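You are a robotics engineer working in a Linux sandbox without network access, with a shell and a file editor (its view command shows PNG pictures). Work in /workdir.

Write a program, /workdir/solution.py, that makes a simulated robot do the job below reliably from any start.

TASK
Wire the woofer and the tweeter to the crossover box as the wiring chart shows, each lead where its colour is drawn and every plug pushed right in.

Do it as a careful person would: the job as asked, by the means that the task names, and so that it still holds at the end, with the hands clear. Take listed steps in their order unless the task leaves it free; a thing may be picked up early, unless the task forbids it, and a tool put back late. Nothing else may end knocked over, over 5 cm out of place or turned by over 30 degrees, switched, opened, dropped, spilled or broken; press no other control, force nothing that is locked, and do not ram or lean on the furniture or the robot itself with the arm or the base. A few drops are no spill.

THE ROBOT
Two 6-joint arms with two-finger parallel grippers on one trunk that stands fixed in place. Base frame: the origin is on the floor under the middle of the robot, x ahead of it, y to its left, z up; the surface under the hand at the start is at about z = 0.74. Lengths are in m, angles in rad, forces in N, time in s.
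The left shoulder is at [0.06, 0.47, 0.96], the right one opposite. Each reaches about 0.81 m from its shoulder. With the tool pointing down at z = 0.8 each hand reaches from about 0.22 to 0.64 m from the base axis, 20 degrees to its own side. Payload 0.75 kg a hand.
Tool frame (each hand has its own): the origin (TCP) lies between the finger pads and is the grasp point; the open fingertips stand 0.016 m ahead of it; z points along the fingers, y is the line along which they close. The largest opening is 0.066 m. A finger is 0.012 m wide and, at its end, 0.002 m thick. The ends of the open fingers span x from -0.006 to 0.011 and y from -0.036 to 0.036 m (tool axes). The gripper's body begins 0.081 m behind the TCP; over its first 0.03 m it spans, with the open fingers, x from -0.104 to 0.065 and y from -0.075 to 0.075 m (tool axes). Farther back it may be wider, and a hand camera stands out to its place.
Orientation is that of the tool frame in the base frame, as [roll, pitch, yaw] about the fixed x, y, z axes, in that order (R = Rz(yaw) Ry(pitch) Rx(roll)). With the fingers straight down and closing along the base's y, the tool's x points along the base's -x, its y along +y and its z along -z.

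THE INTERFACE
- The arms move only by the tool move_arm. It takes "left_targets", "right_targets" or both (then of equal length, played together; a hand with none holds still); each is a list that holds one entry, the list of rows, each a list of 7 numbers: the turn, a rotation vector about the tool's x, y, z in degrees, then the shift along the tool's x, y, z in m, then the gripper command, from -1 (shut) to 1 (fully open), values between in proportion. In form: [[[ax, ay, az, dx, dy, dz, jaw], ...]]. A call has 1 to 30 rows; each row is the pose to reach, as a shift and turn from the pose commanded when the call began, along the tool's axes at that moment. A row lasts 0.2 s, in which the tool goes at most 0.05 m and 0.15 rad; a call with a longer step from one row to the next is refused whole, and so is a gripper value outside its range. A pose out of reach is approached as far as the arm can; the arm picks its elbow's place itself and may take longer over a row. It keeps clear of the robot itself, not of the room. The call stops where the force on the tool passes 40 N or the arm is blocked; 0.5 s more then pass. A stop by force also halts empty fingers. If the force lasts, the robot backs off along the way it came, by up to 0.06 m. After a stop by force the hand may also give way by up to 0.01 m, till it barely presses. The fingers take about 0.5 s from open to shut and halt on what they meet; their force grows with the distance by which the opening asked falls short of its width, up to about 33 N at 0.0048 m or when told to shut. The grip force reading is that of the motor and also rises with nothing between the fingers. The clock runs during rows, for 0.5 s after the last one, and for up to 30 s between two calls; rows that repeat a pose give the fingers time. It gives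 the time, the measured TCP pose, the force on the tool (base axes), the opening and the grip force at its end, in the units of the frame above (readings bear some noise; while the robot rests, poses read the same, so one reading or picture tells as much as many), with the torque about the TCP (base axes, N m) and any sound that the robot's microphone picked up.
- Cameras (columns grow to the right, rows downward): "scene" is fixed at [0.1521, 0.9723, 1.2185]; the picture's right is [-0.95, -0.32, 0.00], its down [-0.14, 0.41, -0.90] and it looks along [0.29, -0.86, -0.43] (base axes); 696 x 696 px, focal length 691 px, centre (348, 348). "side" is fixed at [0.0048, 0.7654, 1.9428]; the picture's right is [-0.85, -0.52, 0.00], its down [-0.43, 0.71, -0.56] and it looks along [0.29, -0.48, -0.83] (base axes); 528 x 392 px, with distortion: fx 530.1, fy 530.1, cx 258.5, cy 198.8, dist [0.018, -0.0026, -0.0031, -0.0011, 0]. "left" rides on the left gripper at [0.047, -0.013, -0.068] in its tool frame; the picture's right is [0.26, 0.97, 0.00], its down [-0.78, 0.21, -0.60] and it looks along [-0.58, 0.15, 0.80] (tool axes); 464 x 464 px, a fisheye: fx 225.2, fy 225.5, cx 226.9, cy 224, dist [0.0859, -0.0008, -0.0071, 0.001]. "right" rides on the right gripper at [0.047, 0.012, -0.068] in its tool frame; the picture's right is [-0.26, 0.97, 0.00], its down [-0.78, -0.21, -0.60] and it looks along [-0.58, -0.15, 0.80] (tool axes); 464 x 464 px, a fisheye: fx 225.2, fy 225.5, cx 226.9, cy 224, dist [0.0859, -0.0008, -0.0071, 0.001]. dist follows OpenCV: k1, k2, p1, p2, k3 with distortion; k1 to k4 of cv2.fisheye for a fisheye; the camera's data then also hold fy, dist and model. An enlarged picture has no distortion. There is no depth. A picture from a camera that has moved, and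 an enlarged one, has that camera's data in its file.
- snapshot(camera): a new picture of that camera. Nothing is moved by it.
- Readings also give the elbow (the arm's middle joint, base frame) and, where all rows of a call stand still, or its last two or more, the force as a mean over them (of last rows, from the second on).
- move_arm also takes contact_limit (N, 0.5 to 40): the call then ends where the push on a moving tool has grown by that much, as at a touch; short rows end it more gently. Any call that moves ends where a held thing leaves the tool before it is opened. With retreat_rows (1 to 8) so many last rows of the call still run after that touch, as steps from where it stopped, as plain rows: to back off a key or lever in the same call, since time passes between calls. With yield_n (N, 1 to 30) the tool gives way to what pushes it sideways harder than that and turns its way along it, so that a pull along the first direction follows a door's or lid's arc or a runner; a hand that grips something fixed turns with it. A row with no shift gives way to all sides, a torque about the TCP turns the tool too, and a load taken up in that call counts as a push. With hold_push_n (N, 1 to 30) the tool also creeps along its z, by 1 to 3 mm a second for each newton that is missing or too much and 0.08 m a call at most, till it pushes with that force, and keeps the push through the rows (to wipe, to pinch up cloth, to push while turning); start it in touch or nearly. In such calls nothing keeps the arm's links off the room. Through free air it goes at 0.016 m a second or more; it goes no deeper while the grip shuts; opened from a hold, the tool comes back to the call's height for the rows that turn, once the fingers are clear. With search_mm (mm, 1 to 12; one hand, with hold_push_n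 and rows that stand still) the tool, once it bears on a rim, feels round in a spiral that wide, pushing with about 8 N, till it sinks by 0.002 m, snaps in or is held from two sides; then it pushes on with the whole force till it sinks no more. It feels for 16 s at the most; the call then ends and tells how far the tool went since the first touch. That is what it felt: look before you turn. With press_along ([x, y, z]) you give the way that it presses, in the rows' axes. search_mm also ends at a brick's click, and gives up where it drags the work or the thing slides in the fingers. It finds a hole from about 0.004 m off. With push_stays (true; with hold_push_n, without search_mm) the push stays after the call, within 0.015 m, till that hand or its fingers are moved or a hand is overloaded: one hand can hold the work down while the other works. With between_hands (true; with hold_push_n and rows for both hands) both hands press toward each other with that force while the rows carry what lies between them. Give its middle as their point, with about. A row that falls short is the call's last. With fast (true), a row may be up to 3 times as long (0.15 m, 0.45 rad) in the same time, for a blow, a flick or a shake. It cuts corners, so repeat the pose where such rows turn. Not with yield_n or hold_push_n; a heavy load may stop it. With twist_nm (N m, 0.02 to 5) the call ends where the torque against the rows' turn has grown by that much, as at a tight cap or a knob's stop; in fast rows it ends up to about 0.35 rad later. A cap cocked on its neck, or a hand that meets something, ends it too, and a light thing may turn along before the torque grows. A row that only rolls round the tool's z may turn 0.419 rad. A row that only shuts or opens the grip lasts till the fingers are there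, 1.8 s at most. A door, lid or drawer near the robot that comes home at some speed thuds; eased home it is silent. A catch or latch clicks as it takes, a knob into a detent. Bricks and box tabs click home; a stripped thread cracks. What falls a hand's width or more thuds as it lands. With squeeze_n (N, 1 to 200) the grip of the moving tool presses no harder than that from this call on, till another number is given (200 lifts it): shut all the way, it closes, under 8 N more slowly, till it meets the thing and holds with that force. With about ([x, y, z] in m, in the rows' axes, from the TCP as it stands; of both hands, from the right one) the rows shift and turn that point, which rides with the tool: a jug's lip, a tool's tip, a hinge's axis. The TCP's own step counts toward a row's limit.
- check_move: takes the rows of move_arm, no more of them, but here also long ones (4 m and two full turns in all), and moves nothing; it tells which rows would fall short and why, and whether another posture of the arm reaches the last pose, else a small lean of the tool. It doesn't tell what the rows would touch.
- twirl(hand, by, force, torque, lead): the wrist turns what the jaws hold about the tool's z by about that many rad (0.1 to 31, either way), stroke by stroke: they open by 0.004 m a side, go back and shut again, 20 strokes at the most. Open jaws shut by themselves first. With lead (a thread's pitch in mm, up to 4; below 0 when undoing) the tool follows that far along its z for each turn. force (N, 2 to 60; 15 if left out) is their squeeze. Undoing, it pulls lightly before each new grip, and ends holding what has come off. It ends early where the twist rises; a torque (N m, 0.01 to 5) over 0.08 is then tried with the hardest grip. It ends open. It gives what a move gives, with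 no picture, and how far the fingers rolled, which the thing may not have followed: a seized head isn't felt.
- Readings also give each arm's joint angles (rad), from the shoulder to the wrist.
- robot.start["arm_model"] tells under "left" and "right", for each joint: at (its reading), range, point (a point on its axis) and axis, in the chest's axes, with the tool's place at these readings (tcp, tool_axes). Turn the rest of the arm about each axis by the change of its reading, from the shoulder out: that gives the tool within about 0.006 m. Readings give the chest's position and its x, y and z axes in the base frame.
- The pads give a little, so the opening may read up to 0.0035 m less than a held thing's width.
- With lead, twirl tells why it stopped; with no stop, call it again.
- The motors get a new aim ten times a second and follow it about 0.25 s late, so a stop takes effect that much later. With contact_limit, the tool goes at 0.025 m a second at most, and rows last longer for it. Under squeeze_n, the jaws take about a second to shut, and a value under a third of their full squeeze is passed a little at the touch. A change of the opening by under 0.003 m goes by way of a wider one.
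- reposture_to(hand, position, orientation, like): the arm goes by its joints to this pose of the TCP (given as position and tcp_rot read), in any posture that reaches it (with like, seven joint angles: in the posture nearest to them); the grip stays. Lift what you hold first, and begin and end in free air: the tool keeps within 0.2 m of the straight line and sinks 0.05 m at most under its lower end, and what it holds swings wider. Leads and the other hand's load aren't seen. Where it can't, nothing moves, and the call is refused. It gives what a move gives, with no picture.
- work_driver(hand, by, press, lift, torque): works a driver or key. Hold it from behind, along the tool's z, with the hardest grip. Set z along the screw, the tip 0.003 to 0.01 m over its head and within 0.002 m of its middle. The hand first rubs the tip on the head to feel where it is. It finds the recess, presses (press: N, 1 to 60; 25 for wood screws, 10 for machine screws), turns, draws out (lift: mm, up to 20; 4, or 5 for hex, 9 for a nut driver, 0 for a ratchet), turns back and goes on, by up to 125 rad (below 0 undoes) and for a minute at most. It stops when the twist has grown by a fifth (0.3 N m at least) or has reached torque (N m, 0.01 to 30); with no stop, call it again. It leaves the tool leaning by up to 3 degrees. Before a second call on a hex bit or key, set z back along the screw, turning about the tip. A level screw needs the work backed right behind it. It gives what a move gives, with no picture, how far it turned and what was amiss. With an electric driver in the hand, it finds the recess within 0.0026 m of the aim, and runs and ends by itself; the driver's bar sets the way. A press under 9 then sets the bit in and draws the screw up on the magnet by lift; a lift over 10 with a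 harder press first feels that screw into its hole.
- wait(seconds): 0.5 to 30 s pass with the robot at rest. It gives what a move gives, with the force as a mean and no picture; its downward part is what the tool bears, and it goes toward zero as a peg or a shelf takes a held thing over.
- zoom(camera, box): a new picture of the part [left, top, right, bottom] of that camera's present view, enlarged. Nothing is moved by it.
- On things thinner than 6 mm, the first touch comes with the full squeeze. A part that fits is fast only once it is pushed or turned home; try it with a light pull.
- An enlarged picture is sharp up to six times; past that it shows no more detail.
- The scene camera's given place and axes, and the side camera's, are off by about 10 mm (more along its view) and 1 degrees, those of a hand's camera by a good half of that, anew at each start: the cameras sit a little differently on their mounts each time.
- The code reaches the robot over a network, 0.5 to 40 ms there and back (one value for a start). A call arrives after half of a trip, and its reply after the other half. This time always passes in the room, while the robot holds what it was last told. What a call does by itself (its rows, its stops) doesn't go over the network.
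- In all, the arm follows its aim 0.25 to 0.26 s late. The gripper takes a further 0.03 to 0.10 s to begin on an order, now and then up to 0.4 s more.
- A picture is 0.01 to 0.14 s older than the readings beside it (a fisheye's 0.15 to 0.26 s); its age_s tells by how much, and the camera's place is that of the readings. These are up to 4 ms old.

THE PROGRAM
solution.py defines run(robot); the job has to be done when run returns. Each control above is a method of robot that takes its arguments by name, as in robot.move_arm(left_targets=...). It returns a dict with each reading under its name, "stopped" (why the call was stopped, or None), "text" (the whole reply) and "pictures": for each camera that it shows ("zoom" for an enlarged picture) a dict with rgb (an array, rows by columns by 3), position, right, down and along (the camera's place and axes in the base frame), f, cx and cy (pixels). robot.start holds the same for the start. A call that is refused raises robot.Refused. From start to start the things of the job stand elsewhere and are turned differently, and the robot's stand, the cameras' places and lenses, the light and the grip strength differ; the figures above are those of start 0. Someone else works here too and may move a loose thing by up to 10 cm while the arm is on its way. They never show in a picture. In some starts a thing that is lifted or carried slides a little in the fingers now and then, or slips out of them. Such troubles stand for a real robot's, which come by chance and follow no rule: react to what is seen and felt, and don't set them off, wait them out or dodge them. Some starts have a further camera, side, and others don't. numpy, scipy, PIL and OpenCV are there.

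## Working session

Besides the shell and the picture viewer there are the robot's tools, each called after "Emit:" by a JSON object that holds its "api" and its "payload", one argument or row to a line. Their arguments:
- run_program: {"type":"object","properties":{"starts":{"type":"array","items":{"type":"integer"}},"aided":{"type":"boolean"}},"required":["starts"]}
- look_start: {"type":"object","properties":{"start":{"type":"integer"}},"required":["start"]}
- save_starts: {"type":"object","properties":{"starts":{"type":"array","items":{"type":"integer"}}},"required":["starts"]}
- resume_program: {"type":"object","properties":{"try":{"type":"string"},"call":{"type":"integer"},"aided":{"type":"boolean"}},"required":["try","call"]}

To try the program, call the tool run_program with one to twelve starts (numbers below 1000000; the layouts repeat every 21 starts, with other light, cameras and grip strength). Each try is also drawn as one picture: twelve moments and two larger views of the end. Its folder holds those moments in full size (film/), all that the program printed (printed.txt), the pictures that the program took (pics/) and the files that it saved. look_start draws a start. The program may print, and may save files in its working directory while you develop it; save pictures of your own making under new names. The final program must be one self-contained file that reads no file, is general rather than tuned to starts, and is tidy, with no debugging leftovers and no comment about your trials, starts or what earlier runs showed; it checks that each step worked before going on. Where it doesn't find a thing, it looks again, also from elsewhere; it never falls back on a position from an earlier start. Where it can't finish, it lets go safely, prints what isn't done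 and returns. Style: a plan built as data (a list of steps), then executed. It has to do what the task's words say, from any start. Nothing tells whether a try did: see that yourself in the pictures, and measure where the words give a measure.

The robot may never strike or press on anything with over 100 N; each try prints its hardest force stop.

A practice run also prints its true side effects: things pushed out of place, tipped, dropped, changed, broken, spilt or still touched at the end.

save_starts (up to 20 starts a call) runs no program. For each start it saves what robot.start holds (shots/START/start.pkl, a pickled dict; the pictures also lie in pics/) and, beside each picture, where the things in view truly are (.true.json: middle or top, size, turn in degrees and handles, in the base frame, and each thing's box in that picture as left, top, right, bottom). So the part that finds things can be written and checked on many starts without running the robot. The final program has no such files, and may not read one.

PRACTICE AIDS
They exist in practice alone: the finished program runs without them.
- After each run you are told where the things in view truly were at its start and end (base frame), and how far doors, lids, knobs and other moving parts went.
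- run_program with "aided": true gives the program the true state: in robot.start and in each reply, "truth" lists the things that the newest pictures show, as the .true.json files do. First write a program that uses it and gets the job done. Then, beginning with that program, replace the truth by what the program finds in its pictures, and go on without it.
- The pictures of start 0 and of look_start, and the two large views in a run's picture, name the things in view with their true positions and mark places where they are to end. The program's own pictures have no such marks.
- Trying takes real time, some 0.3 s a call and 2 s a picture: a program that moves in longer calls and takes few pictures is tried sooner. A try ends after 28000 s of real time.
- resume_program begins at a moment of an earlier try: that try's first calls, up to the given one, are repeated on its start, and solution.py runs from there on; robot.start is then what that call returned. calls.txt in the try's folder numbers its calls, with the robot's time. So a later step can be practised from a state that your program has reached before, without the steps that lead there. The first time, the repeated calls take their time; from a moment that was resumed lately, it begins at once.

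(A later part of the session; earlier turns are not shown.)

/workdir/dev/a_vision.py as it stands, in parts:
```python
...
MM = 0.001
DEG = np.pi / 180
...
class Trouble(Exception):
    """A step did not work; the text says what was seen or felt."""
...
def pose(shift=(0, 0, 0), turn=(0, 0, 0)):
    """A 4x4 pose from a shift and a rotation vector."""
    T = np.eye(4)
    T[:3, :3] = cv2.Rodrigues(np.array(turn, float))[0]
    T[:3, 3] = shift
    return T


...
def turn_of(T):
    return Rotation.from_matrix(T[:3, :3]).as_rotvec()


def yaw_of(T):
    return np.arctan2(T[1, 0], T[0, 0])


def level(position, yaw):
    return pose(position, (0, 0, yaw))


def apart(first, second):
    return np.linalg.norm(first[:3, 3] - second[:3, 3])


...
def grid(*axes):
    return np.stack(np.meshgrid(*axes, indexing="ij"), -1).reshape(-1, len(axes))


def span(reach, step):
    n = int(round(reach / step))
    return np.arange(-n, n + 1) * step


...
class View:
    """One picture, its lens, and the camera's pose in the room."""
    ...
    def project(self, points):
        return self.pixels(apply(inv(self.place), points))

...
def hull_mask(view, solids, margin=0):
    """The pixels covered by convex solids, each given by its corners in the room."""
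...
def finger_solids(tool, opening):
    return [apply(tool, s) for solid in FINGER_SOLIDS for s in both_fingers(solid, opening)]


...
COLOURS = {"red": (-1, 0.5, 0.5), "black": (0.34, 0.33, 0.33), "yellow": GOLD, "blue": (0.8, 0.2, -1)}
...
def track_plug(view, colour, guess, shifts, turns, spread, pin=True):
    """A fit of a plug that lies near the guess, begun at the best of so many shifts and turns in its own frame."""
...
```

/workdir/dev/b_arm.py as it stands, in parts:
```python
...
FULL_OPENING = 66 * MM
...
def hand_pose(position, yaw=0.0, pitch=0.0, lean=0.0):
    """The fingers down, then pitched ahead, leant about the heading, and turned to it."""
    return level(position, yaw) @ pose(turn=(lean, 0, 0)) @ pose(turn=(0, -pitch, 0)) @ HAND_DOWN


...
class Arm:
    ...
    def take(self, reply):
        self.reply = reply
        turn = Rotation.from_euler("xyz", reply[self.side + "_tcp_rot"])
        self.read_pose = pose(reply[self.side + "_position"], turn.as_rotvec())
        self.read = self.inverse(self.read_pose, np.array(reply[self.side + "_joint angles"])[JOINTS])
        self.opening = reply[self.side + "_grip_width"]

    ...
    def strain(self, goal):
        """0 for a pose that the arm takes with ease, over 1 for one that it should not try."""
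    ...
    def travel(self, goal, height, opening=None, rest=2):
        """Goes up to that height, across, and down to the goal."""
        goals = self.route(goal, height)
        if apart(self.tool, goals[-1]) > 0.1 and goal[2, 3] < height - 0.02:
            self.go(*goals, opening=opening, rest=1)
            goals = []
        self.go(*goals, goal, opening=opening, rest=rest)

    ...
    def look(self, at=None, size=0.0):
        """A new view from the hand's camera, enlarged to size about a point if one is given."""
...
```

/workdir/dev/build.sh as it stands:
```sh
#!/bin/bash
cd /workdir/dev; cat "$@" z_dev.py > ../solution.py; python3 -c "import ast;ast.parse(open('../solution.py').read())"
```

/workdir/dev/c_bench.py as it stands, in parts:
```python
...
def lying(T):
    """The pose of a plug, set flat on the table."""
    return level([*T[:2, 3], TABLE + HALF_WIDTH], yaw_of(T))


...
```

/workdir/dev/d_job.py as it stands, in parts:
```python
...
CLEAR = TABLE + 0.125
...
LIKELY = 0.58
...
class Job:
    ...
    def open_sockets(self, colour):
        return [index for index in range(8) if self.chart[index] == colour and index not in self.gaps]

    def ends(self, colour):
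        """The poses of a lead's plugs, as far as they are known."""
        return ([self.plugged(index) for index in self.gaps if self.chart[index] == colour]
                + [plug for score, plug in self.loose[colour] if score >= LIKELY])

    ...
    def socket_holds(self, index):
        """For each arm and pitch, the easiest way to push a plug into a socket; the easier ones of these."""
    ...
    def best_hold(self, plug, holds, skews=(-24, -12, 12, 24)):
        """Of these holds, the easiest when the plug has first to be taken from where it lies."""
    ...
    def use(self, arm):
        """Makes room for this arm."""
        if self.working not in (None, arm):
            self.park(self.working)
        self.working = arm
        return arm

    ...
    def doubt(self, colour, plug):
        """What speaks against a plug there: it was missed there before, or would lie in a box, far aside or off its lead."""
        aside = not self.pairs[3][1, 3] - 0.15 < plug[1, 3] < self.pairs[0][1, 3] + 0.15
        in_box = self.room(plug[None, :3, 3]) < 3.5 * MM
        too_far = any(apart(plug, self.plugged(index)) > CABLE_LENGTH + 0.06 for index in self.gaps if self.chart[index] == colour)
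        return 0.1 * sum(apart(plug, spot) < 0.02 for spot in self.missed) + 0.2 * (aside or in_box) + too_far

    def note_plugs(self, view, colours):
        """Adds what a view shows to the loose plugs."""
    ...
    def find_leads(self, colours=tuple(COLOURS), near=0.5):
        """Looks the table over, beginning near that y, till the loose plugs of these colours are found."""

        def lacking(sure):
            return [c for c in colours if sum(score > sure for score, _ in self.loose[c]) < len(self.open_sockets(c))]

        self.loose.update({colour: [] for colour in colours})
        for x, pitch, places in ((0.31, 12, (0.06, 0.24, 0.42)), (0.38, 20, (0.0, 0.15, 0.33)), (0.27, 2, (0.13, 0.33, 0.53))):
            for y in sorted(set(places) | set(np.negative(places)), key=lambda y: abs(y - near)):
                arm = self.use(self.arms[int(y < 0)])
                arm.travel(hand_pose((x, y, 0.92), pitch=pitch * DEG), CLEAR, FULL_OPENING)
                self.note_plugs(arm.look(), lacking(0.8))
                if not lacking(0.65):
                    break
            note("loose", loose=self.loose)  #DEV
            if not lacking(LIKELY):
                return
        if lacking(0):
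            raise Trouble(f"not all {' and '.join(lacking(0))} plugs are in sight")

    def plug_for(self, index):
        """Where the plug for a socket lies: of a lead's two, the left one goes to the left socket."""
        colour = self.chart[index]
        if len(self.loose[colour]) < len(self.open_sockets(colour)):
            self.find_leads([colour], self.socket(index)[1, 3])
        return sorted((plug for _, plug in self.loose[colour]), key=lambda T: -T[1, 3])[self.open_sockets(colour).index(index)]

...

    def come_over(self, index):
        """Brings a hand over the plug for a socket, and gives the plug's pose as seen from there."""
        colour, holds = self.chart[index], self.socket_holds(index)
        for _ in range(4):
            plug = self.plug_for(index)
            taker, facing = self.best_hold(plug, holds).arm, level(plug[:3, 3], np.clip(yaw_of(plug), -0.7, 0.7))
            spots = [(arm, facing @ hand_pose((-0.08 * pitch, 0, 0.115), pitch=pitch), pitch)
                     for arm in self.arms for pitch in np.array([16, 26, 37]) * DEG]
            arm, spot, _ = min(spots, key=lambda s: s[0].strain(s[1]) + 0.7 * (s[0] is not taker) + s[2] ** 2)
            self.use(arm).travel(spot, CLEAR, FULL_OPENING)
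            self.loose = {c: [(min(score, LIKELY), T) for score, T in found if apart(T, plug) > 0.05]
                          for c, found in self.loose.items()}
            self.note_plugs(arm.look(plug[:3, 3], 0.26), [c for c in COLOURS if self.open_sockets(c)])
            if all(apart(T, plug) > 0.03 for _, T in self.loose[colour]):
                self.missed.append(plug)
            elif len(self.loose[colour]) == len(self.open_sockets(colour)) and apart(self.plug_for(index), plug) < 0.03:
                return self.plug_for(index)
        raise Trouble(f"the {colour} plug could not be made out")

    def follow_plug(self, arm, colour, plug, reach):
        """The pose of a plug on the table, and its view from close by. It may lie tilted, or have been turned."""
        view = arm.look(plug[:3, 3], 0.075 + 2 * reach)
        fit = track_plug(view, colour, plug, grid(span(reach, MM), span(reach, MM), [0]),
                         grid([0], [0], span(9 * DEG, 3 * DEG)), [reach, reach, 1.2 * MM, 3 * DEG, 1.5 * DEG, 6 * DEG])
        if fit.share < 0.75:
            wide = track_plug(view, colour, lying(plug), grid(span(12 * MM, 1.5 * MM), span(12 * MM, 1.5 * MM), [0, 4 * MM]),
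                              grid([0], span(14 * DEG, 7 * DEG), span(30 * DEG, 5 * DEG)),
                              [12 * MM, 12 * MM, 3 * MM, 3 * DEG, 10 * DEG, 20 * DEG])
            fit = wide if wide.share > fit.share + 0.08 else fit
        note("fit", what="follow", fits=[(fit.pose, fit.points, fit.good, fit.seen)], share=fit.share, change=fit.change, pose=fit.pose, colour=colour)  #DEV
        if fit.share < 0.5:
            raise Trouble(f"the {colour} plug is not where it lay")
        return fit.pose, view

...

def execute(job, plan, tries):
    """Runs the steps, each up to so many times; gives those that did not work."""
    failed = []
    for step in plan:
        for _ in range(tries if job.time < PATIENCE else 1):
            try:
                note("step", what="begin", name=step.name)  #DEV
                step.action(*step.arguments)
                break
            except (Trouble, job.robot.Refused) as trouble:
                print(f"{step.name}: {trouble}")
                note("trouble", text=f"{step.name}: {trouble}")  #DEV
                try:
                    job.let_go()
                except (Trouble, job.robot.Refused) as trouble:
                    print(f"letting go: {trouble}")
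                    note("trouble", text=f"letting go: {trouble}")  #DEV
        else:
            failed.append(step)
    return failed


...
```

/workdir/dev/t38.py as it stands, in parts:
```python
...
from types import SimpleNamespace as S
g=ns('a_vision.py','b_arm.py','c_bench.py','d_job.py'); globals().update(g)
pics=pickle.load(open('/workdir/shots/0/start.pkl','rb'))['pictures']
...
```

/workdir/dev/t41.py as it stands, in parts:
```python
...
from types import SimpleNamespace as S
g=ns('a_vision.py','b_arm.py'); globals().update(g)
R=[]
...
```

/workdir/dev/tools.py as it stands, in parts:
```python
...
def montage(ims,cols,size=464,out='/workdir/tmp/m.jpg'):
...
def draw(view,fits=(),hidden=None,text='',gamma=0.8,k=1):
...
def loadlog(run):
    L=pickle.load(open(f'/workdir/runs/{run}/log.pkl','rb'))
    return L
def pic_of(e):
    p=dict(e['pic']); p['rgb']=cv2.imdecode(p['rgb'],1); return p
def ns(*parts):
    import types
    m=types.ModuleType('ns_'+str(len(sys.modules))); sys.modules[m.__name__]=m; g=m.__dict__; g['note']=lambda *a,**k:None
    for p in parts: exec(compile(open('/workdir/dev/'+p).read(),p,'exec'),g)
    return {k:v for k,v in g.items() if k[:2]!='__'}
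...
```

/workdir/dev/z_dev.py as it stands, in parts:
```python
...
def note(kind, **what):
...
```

```bash
cd /workdir/dev; cat tools.py | head -80; cat t44.py; cat t43.py
```

```text
import sys, pickle, json, glob, os
sys.path.insert(0,'/workdir/dev')
from PIL import Image
import numpy as np, cv2
np.set_printoptions(linewidth=200,suppress=True,precision=2)
def loadpic(path):
    p=json.load(open(path+'.json')); p['rgb']=np.array(Image.open(path+'.png').convert('RGB')); return p
def given(p):
    T=np.eye(4); u,_,v=np.linalg.svd(np.array([p['right'],p['down'],p['along']],float).T); T[:3,:3]=u@v; T[:3,3]=p['position']; return T
def montage(ims,cols,size=464,out='/workdir/tmp/m.jpg'):
    o=[]
    for im in ims:
        im=np.clip(im,0,255).astype(np.uint8)
        if im.ndim==2: im=np.dstack([im]*3)
        h,w=im.shape[:2]; k=size/max(h,w)
        im=cv2.resize(im,(int(w*k),int(h*k)),interpolation=cv2.INTER_AREA if k<1 else cv2.INTER_CUBIC)
        c=np.zeros((size,size,3),np.uint8); c[:im.shape[0],:im.shape[1]]=im; o.append(c)
    while len(o)%cols: o.append(np.zeros_like(o[0]))
    Image.fromarray(np.vstack([np.hstack(o[i:i+cols]) for i in range(0,len(o),cols)])).save(out,quality=88)
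def draw(view,fits=(),hidden=None,text='',gamma=0.8,k=1):
    im=(255*np.clip(view.rgb/255,0,1)**gamma).astype(np.uint8).copy()
    if k!=1: im=cv2.resize(im,None,fx=k,fy=k,interpolation=cv2.INTER_CUBIC)
    if hidden is not None:
        cv2.drawContours(im,[(c*k).astype(np.int32) for c in cv2.findContours((hidden>.5).astype(np.uint8),cv2.RETR_LIST,cv2.CHAIN_APPROX_NONE)[0]],-1,(255,0,255),1)
    for f in fits:
        q=view.project(f.points@f.pose[:3,:3].T+f.pose[:3,3])*k
        for p,g,s in zip(q,f.good,f.seen):
            if np.all(np.abs(p)<5000): cv2.circle(im,(int((p[0]-.5)*16),int((p[1]-.5)*16)),14,(0,255,0) if g else (255,128,0) if s else (0,200,255),-1,cv2.LINE_AA,4)
    for i,t in enumerate(text.split('\n')): cv2.putText(im,t,(3,13+14*i),0,0.42,(0,0,0),3); cv2.putText(im,t,(3,13+14*i),0,0.42,(255,255,0),1)
    return im
def loadlog(run):
    L=pickle.load(open(f'/workdir/runs/{run}/log.pkl','rb'))
    return L
def pic_of(e):
    p=dict(e['pic']); p['rgb']=cv2.imdecode(p['rgb'],1); return p
def ns(*parts):
    import types
    m=types.ModuleType('ns_'+str(len(sys.modules))); sys.modules[m.__name__]=m; g=m.__dict__; g['note']=lambda *a,**k:None
    for p in parts: exec(compile(open('/workdir/dev/'+p).read(),p,'exec'),g)
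    return {k:v for k,v in g.items() if k[:2]!='__'}
def plot(series,xl,yl,title='',size=300,lines=False):
    im=np.full((size,size,3),255,np.uint8)
    f=lambda x,y:(int((x-xl[0])/(xl[1]-xl[0])*size),int(size-(y-yl[0])/(yl[1]-yl[0])*size))
    cv2.line(im,f(0,yl[0]),f(0,yl[1]),(180,)*3); cv2.line(im,f(xl[0],0),f(xl[1],0),(180,)*3); cv2.rectangle(im,(0,0),(size-1,size-1),(0,0,0))
    cols=[(255,0,0),(0,0,255),(0,160,0),(200,120,0),(160,0,160),(0,160,160)]
    for k,(X,Y) in enumerate(series):
        P=[f(np.clip(x,*xl),np.clip(y,*yl)) for x,y in zip(X,Y)]
        for p in P: cv2.circle(im,p,2,cols[k%6],-1)
        if lines: cv2.polylines(im,[np.array(P)],False,cols[k%6])
    cv2.putText(im,title,(3,12),0,.4,(0,0,0)); return im
"""slides of the plug in the fingers between two looks"""
from tools import *
g=ns('a_vision.py'); globals().update(g)
A=[]
for run in sorted(sum((glob.glob('/workdir/runs/'+p+'_*') for p in sys.argv[1:]),[])):
    name=os.path.basename(run); L=loadlog(name); prev=None
    for e in L:
        if e['kind']=='hold': prev=None
        if e['kind']=='fit' and e['what']=='hold':
            if prev is not None:
                d=inv(prev)@e['held']; A.append(np.r_[d[:3,3]*1000,turn_of(d)/DEG])
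                if np.abs(A[-1][:3]).max()>1.5 or abs(A[-1][4])>9: print(name,e['call'],A[-1].round(1),round(e['share'],2))
            prev=e['held']
print(len(A),np.percentile(np.abs(A),[50,90,99,100],axis=0).round(1))
"""how far the twin is dragged"""
from tools import *
g=ns('a_vision.py'); globals().update(g)
rows=[]
for run in sorted(sum((glob.glob('/workdir/runs/'+p+'_*') for p in sys.argv[1:]),[])):
    name=os.path.basename(run); L=loadlog(name)
    loose=[e for e in L if e['kind']=='loose'][0]['loose']; pairs=[e for e in L if e['kind']=='pairs'][0]['pairs']
    chart=('red','black','red','black','yellow','blue','blue','yellow')
    first={}
    for e in L:
        if e['kind']=='hold' and e['index'] not in first: first[e['index']]=e['at']
    order=list(first)
    for c in COLOURS:
        ends=[i for i in range(8) if chart[i]==c]
        if len(loose[c])!=2 or not all(i in first for i in ends): continue
        lies=dict(zip(ends,sorted((T for _,T in loose[c]),key=lambda T:-T[1,3])))
        a,b=sorted(ends,key=order.index)
        goal=pairs[a//2]@pose((-0.015,0.026*(1-2*(a%2)),0))
        d=first[b][:2,3]-lies[b][:2,3]
        rows.append((np.linalg.norm(goal[:2,3]-lies[b][:2,3]),np.linalg.norm(goal[:2,3]-first[b][:2,3]),abs(goal[1,3]-lies[b][1,3]),d[0],d[1]*np.sign(goal[1,3]-lies[b][1,3]),(yaw_of(first[b])-yaw_of(lies[b]))/DEG*np.sign(goal[1,3]-lies[b][1,3]),np.linalg.norm(first[a][:2,3]-lies[a][:2,3]),name,c,a))
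A=np.array([r[:7] for r in rows]); print(len(A))
montage([plot([(A[:,0],A[:,1])],(0,0.3),(0,0.3),'dist after vs before'),plot([(A[:,0],A[:,3])],(0,0.3),(-0.12,0.12),'dx'),plot([(A[:,0],A[:,4])],(0,0.3),(-0.12,0.12),'dy toward'),plot([(A[:,2],A[:,4])],(0,0.3),(-0.12,0.12),'dy toward vs dy'),plot([(A[:,2],A[:,5])],(0,0.3),(-120,120),'yaw vs dy'),plot([(A[:,0],A[:,6])],(0,0.3),(0,0.12),'first moved')],3,400)
for r in sorted(rows,key=lambda r:-r[0])[:25]: print(r[7:],np.round(r[:7],3))
```

```bash
cd /workdir/dev; python3 tl.py 027_start139 370 470 full | cut -c1-220 | head -60; python3 - <<'E'
from tools import *
g=ns('a_vision.py'); globals().update(g)
L=loadlog('027_start139')
for e in L:
    if 398<=e['call']<=412 and e['kind']=='send':
        r=e['reply']; s=e['side']
        print(e['call'],s,e['n'],(e['command'][:3,3]*1000).round(),np.round(r[s+'_position'],3),e['read'].round(2), r['text'][:300].replace('\n',' ') if 'reach' in r['text'] else '')
E
```

```text
    370 plugs [('black', np.float64(0.45), array([426., 107.]), 166)]
    373 plugs []
    376 plugs [('black', np.float64(0.37), array([347., 104.]), 98), ('black', np.float64(0.43), array([334.,  35.]), -109)]
    378 plugs [('black', np.float64(0.52), array([414., 104.]), 20)]
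    381 plugs [('black', np.float64(0.47), array([ 337., -169.]), 1), ('black', np.float64(0.45), array([ 317., -172.]), -164), ('black', np.float64(0.65), array([416., 104.]), 26)]
    384 plugs [('black', np.float64(0.66), array([414., 106.]), 14), ('black', np.float64(0.57), array([469., 632.]), -89)]
    387 plugs []
    390 plugs [('black', np.float64(0.53), array([416., 106.]), -171), ('black', np.float64(0.46), array([229., -93.]), 91)]
    393 plugs []
    396 plugs [('black', np.float64(0.41), array([187., 258.]), 136), ('black', np.float64(0.45), array([184., 259.]), 154)]
    399 plugs [('black', np.float64(0.49), array([223., -96.]), 61), ('black', np.float64(0.49), array([223., -97.]), 60)]
    402 plugs [('black', np.float64(0.56), array([187., 404.]), 144), ('black', np.float64(0.41), array([158., 624.]), 117), ('black', np.float64(0.56), array([188., 403.]), 143), ('black', np.float64(0.42), array([474.,
    405 plugs [('black', np.float64(0.43), array([ 185., -397.]), -140)]
    407 TROUBLE the black plug in LOW -: the left arm fell short
409 t=685 the black plug in LOW -
    410 TROUBLE the black plug in LOW -: the left arm fell short
412 t=688 the black plug in LOW -
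    413 TROUBLE the black plug in LOW -: the left arm fell short
415 t=692 the black plug in LOW -
    416 TROUBLE the black plug in LOW -: the left arm fell short
418 t=696 the red plug in woofer +
    420 plugs [('red', np.float64(0.93), array([384., 288.]), 66)]
    420 hold left cost 0.09 lean -0 pitch 16 skew 0 op 25 at [384. 288.] 66
    424 follow  red 0.98 [-0.9 -0.3  1.2 -2.2  1.7  0.3]
    428 follow  red 0.97 [-0.3 -0.1  0.3  0.5  0.2  0.1]
    431 hold  red 1.00 [ 0.8  0.  -0.3  1.3 -0.8  0.3]
    432 tug 0.0 [-0.5 -0.2 -3.3]
    433 tug 0.0 [-1.1  0.8 -2.6]
    434 tug 0.0 [-4.   2.9  0.7]
    435 tug 0.0 [-3.6  1.9  0.8]
    436 tug 0.0 [-3.4  2.1  0.3]
    437 tug 0.0 [-3.1  1.   1. ]
    439 pair 0  0.98 [-0.8  0.2  0.1 -0.2  0.  -0.1]
    441 hold  red 0.97 [ 1.7  0.1 -0.   0.7  1.3 -0.6]
      442 run [-14.3   0.1   0.6] [ 1.2 -1.2  1.8] 0
      443 run [-8.2  0.   0.4] [-4.4  1.8  0.5] 0
      444 run [-5.5  0.1  0.4] [-4.4  1.7  0.5] 0
      445 run [-2.4  0.   0.9] [-4.   1.8  0.5] 0
      446 push [-0.1  0.5 -0.2] [ 0.4 -0.1  0.2] 0.3
      447 push [ 1.1  0.4 -0.3] [-2.   0.4  1.1] 1.5
      448 push [ 1.5 -0.  -1.1] [-6.   1.3  2.5] 3.7
      449 push [ 2.2 -1.  -0.9] [ 0.9 -4.1 -0.2] 5.4
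      450 push [ 5.4 -0.4  1. ] [ 1.5 -4.  -3.9] 4.7
      451 push [ 8.9 -0.4  2. ] [-3.9 -0.2  1.5] 3.7
      452 push [10.7 -0.5  1.9] [-3.7 -0.9  1.1] 4.4
      453 push [12.4 -0.5  1.7] [-8.6  1.   2. ] 5.3
      454 push [13.  -0.5  1.5] [-9.1  0.   0.2] 7.1
      455 push [13.5 -0.5  1.4] [-10.7   1.6   1.7] 9.1
      456 push [14.8 -0.7  1.4] [-12.9   1.2   0.5] 10.3
      457 push [17.6 -0.4  1.1] [-10.8  -0.3  -2. ] 10.0
      458 push [19.4 -0.3  0.6] [-13.4   0.6   1.4] 10.7
      459 push [19.8 -0.3 -0.5] [-17.4   1.9   2. ] 12.8
    464 pair 0  0.99 [ 0.4 -0.1 -0.1 -0.   0.   0. ]
    464 gap 0  0.97 [ 0.3 -0.2  0.  -2.4 -0.   0.4]
464 t=751 the blue plug in tweeter +
    467 plugs [('blue', np.float64(0.68), array([357., -38.]), 20), ('blue', np.float64(0.88), array([ 363., -157.]), 9)]
    467 hold right cost 0.09 lean 0 pitch 16 skew 0 op 25 at [ 363. -157.] 9
t 1152.7
398 right 9 [ 271. -330.  918.] [ 0.27 -0.34  0.92] [ 0.62 -0.25  2.33 -0.06  1.04  0.56] 
400 right 9 [ 321. -442.  979.] [ 0.32 -0.44  0.97] [ 0.14 -0.39  2.27 -0.04  1.1   0.07] 
401 left 8 [267. 531. 913.] [0.27 0.53 0.92] [-0.29 -0.36  2.44  0.01  1.05 -0.34] 
403 left 8 [325. 440. 970.] [0.32 0.44 0.97] [ 0.14 -0.38  2.27 -0.04  1.07  0.12] 
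404 right 8 [ 267. -534.  916.] [ 0.27 -0.53  0.92] [-0.27 -0.35  2.42 -0.02  1.06 -0.35] 
406 right 8 [ 321. -444.  973.] [ 0.32 -0.44  0.97] [ 0.14 -0.4   2.28 -0.06  1.09  0.08] 
407 left 14 [171. 389. 860.] [0.2  0.39 0.88] [ 0.86 -0.55  2.72 -0.32  0.96  1.61] t: 682.5 left_position: [0.195, 0.3925, 0.8832] left_tcp_rot: [3.131, 0.26, -2.571] left_wrist_force: [2.4, -1.5, 1.1] left_torque: [0.11, 0.12, 0.05] left_grip_width: 0.0654 left_finger_force: 0.0 left_joint angles: [0.855, -0.546, 0.0, 2.723, -0.318, 0.962, 1.609] left_elbow: [-0.0109, 0.5485, 1.2
408 left 3 [195. 394. 881.] [0.2  0.39 0.88] [ 0.86 -0.55  2.72 -0.32  0.96  1.61] 
409 left 3 [190. 389. 899.] [0.19 0.39 0.9 ] [ 0.89 -0.64  2.72 -0.3   1.03  1.62] 
410 left 6 [170. 391. 857.] [0.19 0.39 0.9 ] [ 0.91 -0.63  2.72 -0.31  1.02  1.65] t: 686.3 left_position: [0.1879, 0.3903, 0.8957] left_tcp_rot: [-3.11, 0.265, -2.55] left_wrist_force: [-0.2, 0.5, 2.3] left_torque: [0.11, 0.12, 0.01] left_grip_width: 0.0654 left_finger_force: 0.1 left_joint angles: [0.909, -0.63, 0.0, 2.721, -0.309, 1.021, 1.655] left_elbow: [-0.0184, 0.5695, 1.2
411 left 3 [186. 392. 891.] [0.19 0.39 0.9 ] [ 0.91 -0.63  2.72 -0.31  1.02  1.65] 
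412 left 3 [181. 388. 909.] [0.18 0.39 0.91] [ 0.98 -0.71  2.7  -0.3   1.11  1.7 ] 
```

```bash
cd /workdir/dev; python3 tl.py 027_start141 | grep -i "trouble\|hold\|lay" | cut -c1-200 | tail -22; python3 - <<'E'
from tools import *
g=ns('a_vision.py'); globals().update(g)
L=loadlog('027_start141')
last=None
for i,e in enumerate(L):
    if e['kind']=='look': last=e
    if e['kind']=='plugs' and e['call']>450:
        f=[(c,round(float(s),2),(T[:2,3]*1000).round().tolist(),round(np.arctan2(T[1,0],T[0,0])*57.3)) for c,s,T,_ in e['found'] if s>0.45]
        if f or last['pic'].get('model')!='fisheye': print(e['call'],last['pic'].get('model'),(last['tool'][:3,3]*1000).round(),f)
E
```

```text
    125 hold left cost 0.09 lean -0 pitch 16 skew 0 op 25 at [369.  46.] 22
    171 hold left cost 0.09 lean -0 pitch 16 skew 0 op 25 at [380. 190.] 51
    192 TROUBLE the red plug in woofer +: the held thing left the tool
    199 hold left cost 0.09 lean -0 pitch 16 skew 0 op 25 at [455. 206.] 32
    240 hold right cost 0.44 lean 10 pitch 21 skew 12 op 25 at [416. -31.] -47
    282 hold right cost 0.09 lean 0 pitch 16 skew 0 op 25 at [ 441. -110.] -14
    337 hold right cost 0.32 lean 0 pitch 16 skew -12 op 25 at [ 425. -345.] 14
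    381 hold right cost 0.09 lean 0 pitch 16 skew 0 op 25 at [ 422. -186.] -23
    406 TROUBLE the yellow plug in tweeter -: the held thing left the tool
    415 hold right cost 0.09 lean 0 pitch 16 skew 0 op 25 at [ 464. -330.] -50
    566 TROUBLE the blue plug in tweeter +: not all blue plugs are in sight
    608 TROUBLE the blue plug in tweeter +: not all blue plugs are in sight
    650 TROUBLE the blue plug in tweeter +: not all blue plugs are in sight
    692 TROUBLE the blue plug in tweeter +: not all blue plugs are in sight
    744 TROUBLE the blue plug in tweeter +: not all blue plugs are in sight
    786 TROUBLE the blue plug in tweeter +: not all blue plugs are in sight
    828 TROUBLE the blue plug in tweeter +: not all blue plugs are in sight
    870 TROUBLE the blue plug in tweeter +: not all blue plugs are in sight
    922 TROUBLE the blue plug in tweeter +: not all blue plugs are in sight
    964 TROUBLE the blue plug in tweeter +: not all blue plugs are in sight
    1006 TROUBLE the blue plug in tweeter +: not all blue plugs are in sight
    1048 TROUBLE the blue plug in tweeter +: not all blue plugs are in sight
457 None [ 389. -284.  862.] []
473 fisheye [ 378. -324.  917.] [('blue', 0.71, [405.0, -298.0], -51)]
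485 None [ 387. -286.  855.] []
489 fisheye [ 308. -419.  922.] [('blue', 0.53, [406.0, -296.0], -48)]
501 fisheye [ 382. -331.  917.] [('blue', 0.71, [405.0, -298.0], -51)]
513 fisheye [ 269. -329.  917.] [('blue', 0.62, [406.0, -295.0], -52)]
527 None [ 384. -283.  857.] []
543 fisheye [ 380. -329.  916.] [('blue', 0.72, [405.0, -298.0], -51)]
555 fisheye [ 271. -330.  918.] [('blue', 0.61, [406.0, -295.0], -52)]
573 fisheye [ 307. -420.  923.] [('blue', 0.47, [405.0, -297.0], -49)]
597 fisheye [ 271. -330.  919.] [('blue', 0.59, [405.0, -295.0], -53)]
613 fisheye [ 311. -238.  921.] [('blue', 0.55, [404.0, -297.0], -45)]
615 fisheye [ 311. -418.  923.] [('blue', 0.59, [405.0, -298.0], -53)]
627 fisheye [ 379. -329.  916.] [('blue', 0.71, [405.0, -298.0], -52)]
639 fisheye [ 272. -331.  919.] [('blue', 0.6, [405.0, -295.0], -54)]
655 fisheye [ 311. -239.  922.] [('blue', 0.56, [405.0, -297.0], -45)]
657 fisheye [ 309. -418.  923.] [('blue', 0.47, [406.0, -297.0], -53)]
669 fisheye [ 381. -328.  917.] [('blue', 0.73, [405.0, -299.0], -51)]
681 fisheye [ 272. -329.  917.] [('blue', 0.61, [405.0, -295.0], -52)]
709 fisheye [ 310. -419.  921.] [('blue', 0.53, [407.0, -296.0], -48)]
721 fisheye [ 382. -330.  918.] [('blue', 0.73, [405.0, -298.0], -51)]
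733 fisheye [ 271. -328.  918.] [('blue', 0.61, [405.0, -295.0], -52)]
749 fisheye [ 312. -238.  921.] [('blue', 0.57, [404.0, -296.0], -46)]
751 fisheye [ 308. -418.  923.] [('blue', 0.47, [406.0, -297.0], -52)]
763 fisheye [ 381. -329.  916.] [('blue', 0.73, [405.0, -298.0], -51)]
775 fisheye [ 273. -328.  920.] [('blue', 0.62, [405.0, -295.0], -52)]
793 fisheye [ 308. -420.  924.] [('blue', 0.47, [406.0, -296.0], -47)]
805 fisheye [ 382. -329.  917.] [('blue', 0.71, [405.0, -297.0], -52)]
817 fisheye [ 270. -331.  918.] [('blue', 0.62, [406.0, -295.0], -52)]
835 fisheye [ 309. -421.  925.] [('blue', 0.51, [406.0, -297.0], -48)]
847 fisheye [ 380. -328.  915.] [('blue', 0.72, [405.0, -298.0], -51)]
859 fisheye [ 270. -331.  919.] [('blue', 0.61, [405.0, -295.0], -51)]
887 fisheye [ 309. -419.  922.] [('blue', 0.55, [407.0, -296.0], -48)]
899 fisheye [ 383. -326.  917.] [('blue', 0.72, [405.0, -298.0], -52)]
911 fisheye [ 273. -330.  918.] [('blue', 0.61, [405.0, -295.0], -51)]
929 fisheye [ 311. -420.  923.] [('blue', 0.53, [406.0, -298.0], -49)]
941 fisheye [ 381. -329.  916.] [('blue', 0.69, [405.0, -298.0], -51)]
953 fisheye [ 270. -328.  918.] [('blue', 0.61, [405.0, -295.0], -51)]
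969 fisheye [ 308. -240.  920.] [('blue', 0.5, [405.0, -296.0], -50)]
971 fisheye [ 311. -419.  923.] [('blue', 0.55, [406.0, -297.0], -54)]
983 fisheye [ 380. -327.  917.] [('blue', 0.69, [405.0, -298.0], -51)]
995 fisheye [ 268. -330.  916.] [('blue', 0.6, [405.0, -294.0], -52)]
1013 fisheye [ 309. -417.  924.] [('blue', 0.5, [407.0, -297.0], -52)]
1025 fisheye [ 381. -328.  915.] [('blue', 0.7, [405.0, -298.0], -51)]
1037 fisheye [ 272. -329.  919.] [('blue', 0.58, [405.0, -294.0], -54)]
```

```bash
cd /workdir/dev; cat > t45.py <<'E'
"""tracking a covered plug at its believed pose"""
from tools import *
g=ns('a_vision.py','b_arm.py','c_bench.py'); globals().update(g)
def view_of(e):
    v=View(pic_of(e),e['tool']@e['mount']); v.hidden+=hull_mask(v,finger_solids(e['tool'],e['opening']),1); return v
def track(v,c,plug):
    return track_plug(v, c, lying(plug), grid(span(12 * MM, 1.5 * MM), span(12 * MM, 1.5 * MM), [0, 4 * MM]),
                              grid([0], span(14 * DEG, 7 * DEG), span(30 * DEG, 5 * DEG)),
                              [12 * MM, 12 * MM, 3 * MM, 3 * DEG, 10 * DEG, 20 * DEG])
ims=[]
for run,c,plug,rng in (('027_start141','blue',level((.405,-.298,.746),-51*DEG),(450,530)),('027_start139','black',level((.415,.105,.746),20*DEG),(270,400))):
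    L=loadlog(run)
    for e in L:
        if e['kind']=='look' and rng[0]<=e['call']<=rng[1] and e['pic'].get('model')!='fisheye':
            v=view_of(e); px=v.project(plug[:3,3])
            if not (0<px[0]<v.rgb.shape[1] and 0<px[1]<v.rgb.shape[0]): continue
            f=track(v,c,plug); print(run,e['call'],round(f.share,2),f.good.sum(),(f.pose[:3,3]*1000).round(),(turn_of(f.pose)/DEG).round())
            ims.append(draw(v,[f],text=f"{e['call']} {f.share:.2f}"))
montage(ims[:12],4,400)
E
python3 t45.py
```

```text
027_start141 457 0.52 58 [ 405. -299.  746.] [  0.   2. -49.]
027_start141 485 0.55 61 [ 404. -298.  746.] [  1.   3. -49.]
027_start141 527 0.51 56 [ 404. -298.  746.] [  0.   1. -49.]
027_start139 288 0.34 44 [403. 104. 745.] [ 0. -4. 10.]
027_start139 292 0.23 26 [428. 107. 745.] [ 1.  1. 19.]
027_start139 295 0.39 33 [431. 116. 744.] [-2.  4. 36.]
027_start139 298 0.35 39 [423. 121. 743.] [ 1. -8. -6.]
027_start139 328 0.45 60 [404.  98. 747.] [ 1. -1. 27.]
027_start139 356 0.5 56 [423. 106. 748.] [ 1. -4. 23.]
```

View /workdir/tmp/m.jpg

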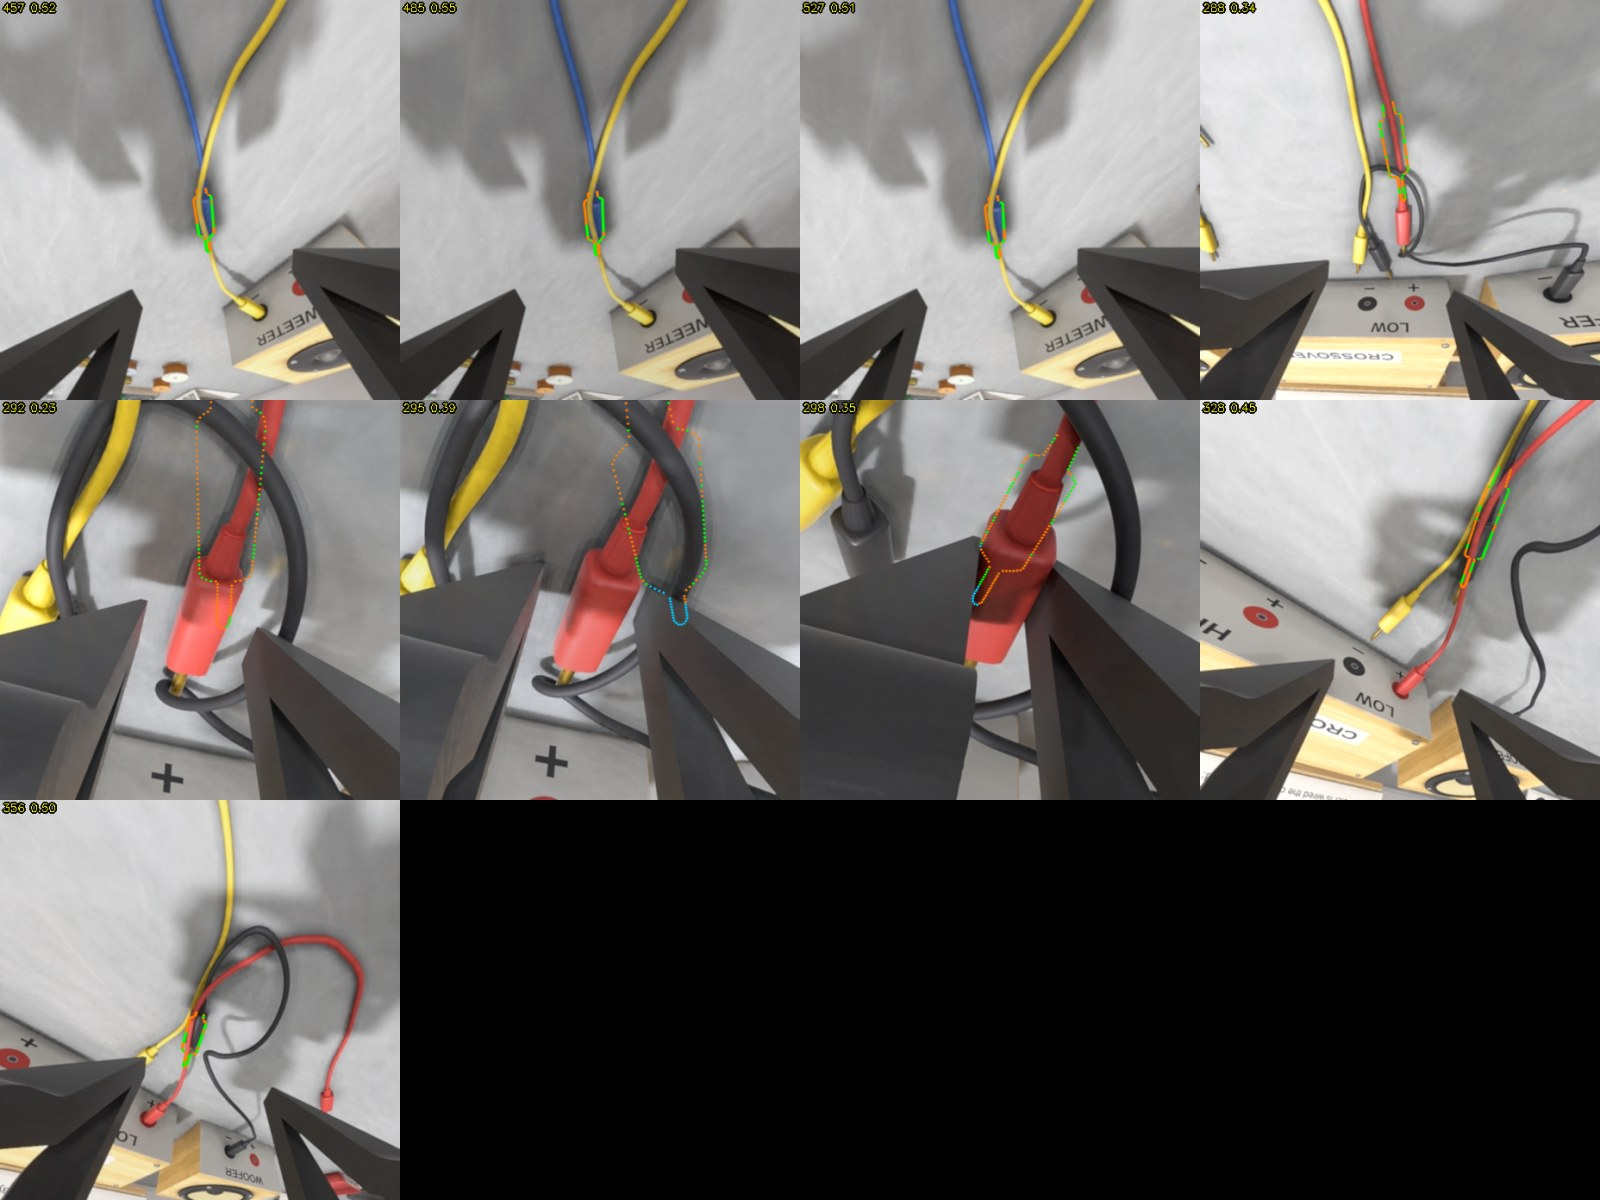

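```bash
cd /workdir/dev; python3 - <<'E'
s=open('d_job.py').read()
old=s[s.index("    def come_over(self, index):"):s.index("    def follow_plug(")]
new='''    def look_down(self, taker, plug, aside):
        """Looks at the table about a plug from above and so far to its side, with the hand that is to take it if it can."""
        facing = level(plug[:3, 3], np.clip(yaw_of(plug), -0.7, 0.7))
        spots = [(arm, facing @ hand_pose((-0.08 * pitch, aside, 0.115), pitch=pitch), pitch)
                 for arm in self.arms for pitch in np.array([16, 26, 37]) * DEG]
        arm, spot, _ = min(spots, key=lambda s: s[0].strain(s[1]) + 0.7 * (s[0] is not taker) + s[2] ** 2)
        note("down", strain=arm.strain(spot), aside=aside, plug=plug)  #DEV
        if arm.strain(spot) < 4:
            self.use(arm).travel(spot, CLEAR, FULL_OPENING)
            self.note_plugs(arm.look(plug[:3, 3], 0.26), [colour for colour in COLOURS if self.open_sockets(colour)])

    def come_over(self, index):
        """Brings a hand over the plug for a socket, and gives the plug's pose as seen from there."""
        colour, holds = self.chart[index], self.socket_holds(index)
        for _ in range(4):
            plug = self.plug_for(index)
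            taker = self.best_hold(plug, holds).arm
            self.loose = {c: [(min(score, LIKELY), T) for score, T in found if apart(T, plug) > 0.05]
                          for c, found in self.loose.items()}
            for aside in (0, 0.07, -0.07):
                self.look_down(taker, plug, aside)
                if len(self.ends(colour)) == 2:
                    break
            if all(apart(T, plug) > 0.03 for _, T in self.loose[colour]):
                self.missed.append(plug)
            elif len(self.loose[colour]) == len(self.open_sockets(colour)) and apart(self.plug_for(index), plug) < 0.03:
                return self.plug_for(index)
        raise Trouble(f"the {colour} plug could not be made out")

'''
s=s.replace(old,new)
s=s.replace('''        aside = not self.pairs[3][1, 3] - 0.15 < plug[1, 3] < self.pairs[0][1, 3] + 0.15
''','''        aside = plug[0, 3] < 0.22 or not self.pairs[3][1, 3] - 0.15 < plug[1, 3] < self.pairs[0][1, 3] + 0.15
''')
s=s.replace('''        if lacking(0):
            raise Trouble(f"not all''','''        if lacking(0):
            self.missed.clear()
            raise Trouble(f"not all''')
s=s.replace('''def execute(job, plan, tries):
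    """Runs the steps, each up to so many times; gives those that did not work."""
    failed = []
''','''def execute(job, plan, tries):
    """Runs the steps, each up to so many times; gives those that did not work."""
    failed, troubles = [], (Trouble, job.robot.Refused, ValueError, cv2.error)
''').replace("except (Trouble, job.robot.Refused) as trouble:","except troubles as trouble:")
open('d_job.py','w').write(s)
E
python3 - <<'E'
import sys; sys.path.insert(0,'/workdir/dev')
from tools import *
g=ns('a_vision.py'); globals().update(g)
xs=[]
for run in sorted(glob.glob('/workdir/runs/02[0-7]_*'))+sorted(glob.glob('/workdir/runs/01[78]_*')):
    L=loadlog(os.path.basename(run))
    xs+=[(e['at'][0,3],os.path.basename(run)) for e in L if e['kind']=='hold']
print(len(xs),sorted(xs)[:6])
E
diff old/026/d_job.py d_job.py | head -90
```

```text
771 [(np.float64(0.26393887373262537), '025_start117'), (np.float64(0.279648208247349), '025_start117'), (np.float64(0.29322448632718784), '025_start117'), (np.float64(0.3028517385085308), '022_start188'), (np.float64(0.3029052202893821), '026_start138'), (np.float64(0.3030785508245282), '022_start113')]
232c232
<         aside = not self.pairs[3][1, 3] - 0.15 < plug[1, 3] < self.pairs[0][1, 3] + 0.15
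---
>         aside = plug[0, 3] < 0.22 or not self.pairs[3][1, 3] - 0.15 < plug[1, 3] < self.pairs[0][1, 3] + 0.15
267a268
>             self.missed.clear()
342a344,354
>     def look_down(self, taker, plug, aside):
>         """Looks at the table about a plug from above and so far to its side, with the hand that is to take it if it can."""
>         facing = level(plug[:3, 3], np.clip(yaw_of(plug), -0.7, 0.7))
>         spots = [(arm, facing @ hand_pose((-0.08 * pitch, aside, 0.115), pitch=pitch), pitch)
>                  for arm in self.arms for pitch in np.array([16, 26, 37]) * DEG]
>         arm, spot, _ = min(spots, key=lambda s: s[0].strain(s[1]) + 0.7 * (s[0] is not taker) + s[2] ** 2)
>         note("down", strain=arm.strain(spot), aside=aside, plug=plug)  #DEV
>         if arm.strain(spot) < 4:
>             self.use(arm).travel(spot, CLEAR, FULL_OPENING)
>             self.note_plugs(arm.look(plug[:3, 3], 0.26), [colour for colour in COLOURS if self.open_sockets(colour)])
> 
348,352c360
<             taker, facing = self.best_hold(plug, holds).arm, level(plug[:3, 3], np.clip(yaw_of(plug), -0.7, 0.7))
<             spots = [(arm, facing @ hand_pose((-0.08 * pitch, 0, 0.115), pitch=pitch), pitch)
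<                      for arm in self.arms for pitch in np.array([16, 26, 37]) * DEG]
<             arm, spot, _ = min(spots, key=lambda s: s[0].strain(s[1]) + 0.7 * (s[0] is not taker) + s[2] ** 2)
<             self.use(arm).travel(spot, CLEAR, FULL_OPENING)
---
>             taker = self.best_hold(plug, holds).arm
355c363,366
<             self.note_plugs(arm.look(plug[:3, 3], 0.26), [c for c in COLOURS if self.open_sockets(c)])
---
>             for aside in (0, 0.07, -0.07):
>                 self.look_down(taker, plug, aside)
>                 if len(self.ends(colour)) == 2:
>                     break
627c638
<     failed = []
---
>     failed, troubles = [], (Trouble, job.robot.Refused, ValueError, cv2.error)
634c645
<             except (Trouble, job.robot.Refused) as trouble:
---
>             except troubles as trouble:
639c650
<                 except (Trouble, job.robot.Refused) as trouble:
---
>                 except troubles as trouble:
```

```bash
cd /workdir/dev; ./build.sh a_vision.py b_arm.py c_bench.py d_job.py x_exp7.py
```

```text
(no output)
```

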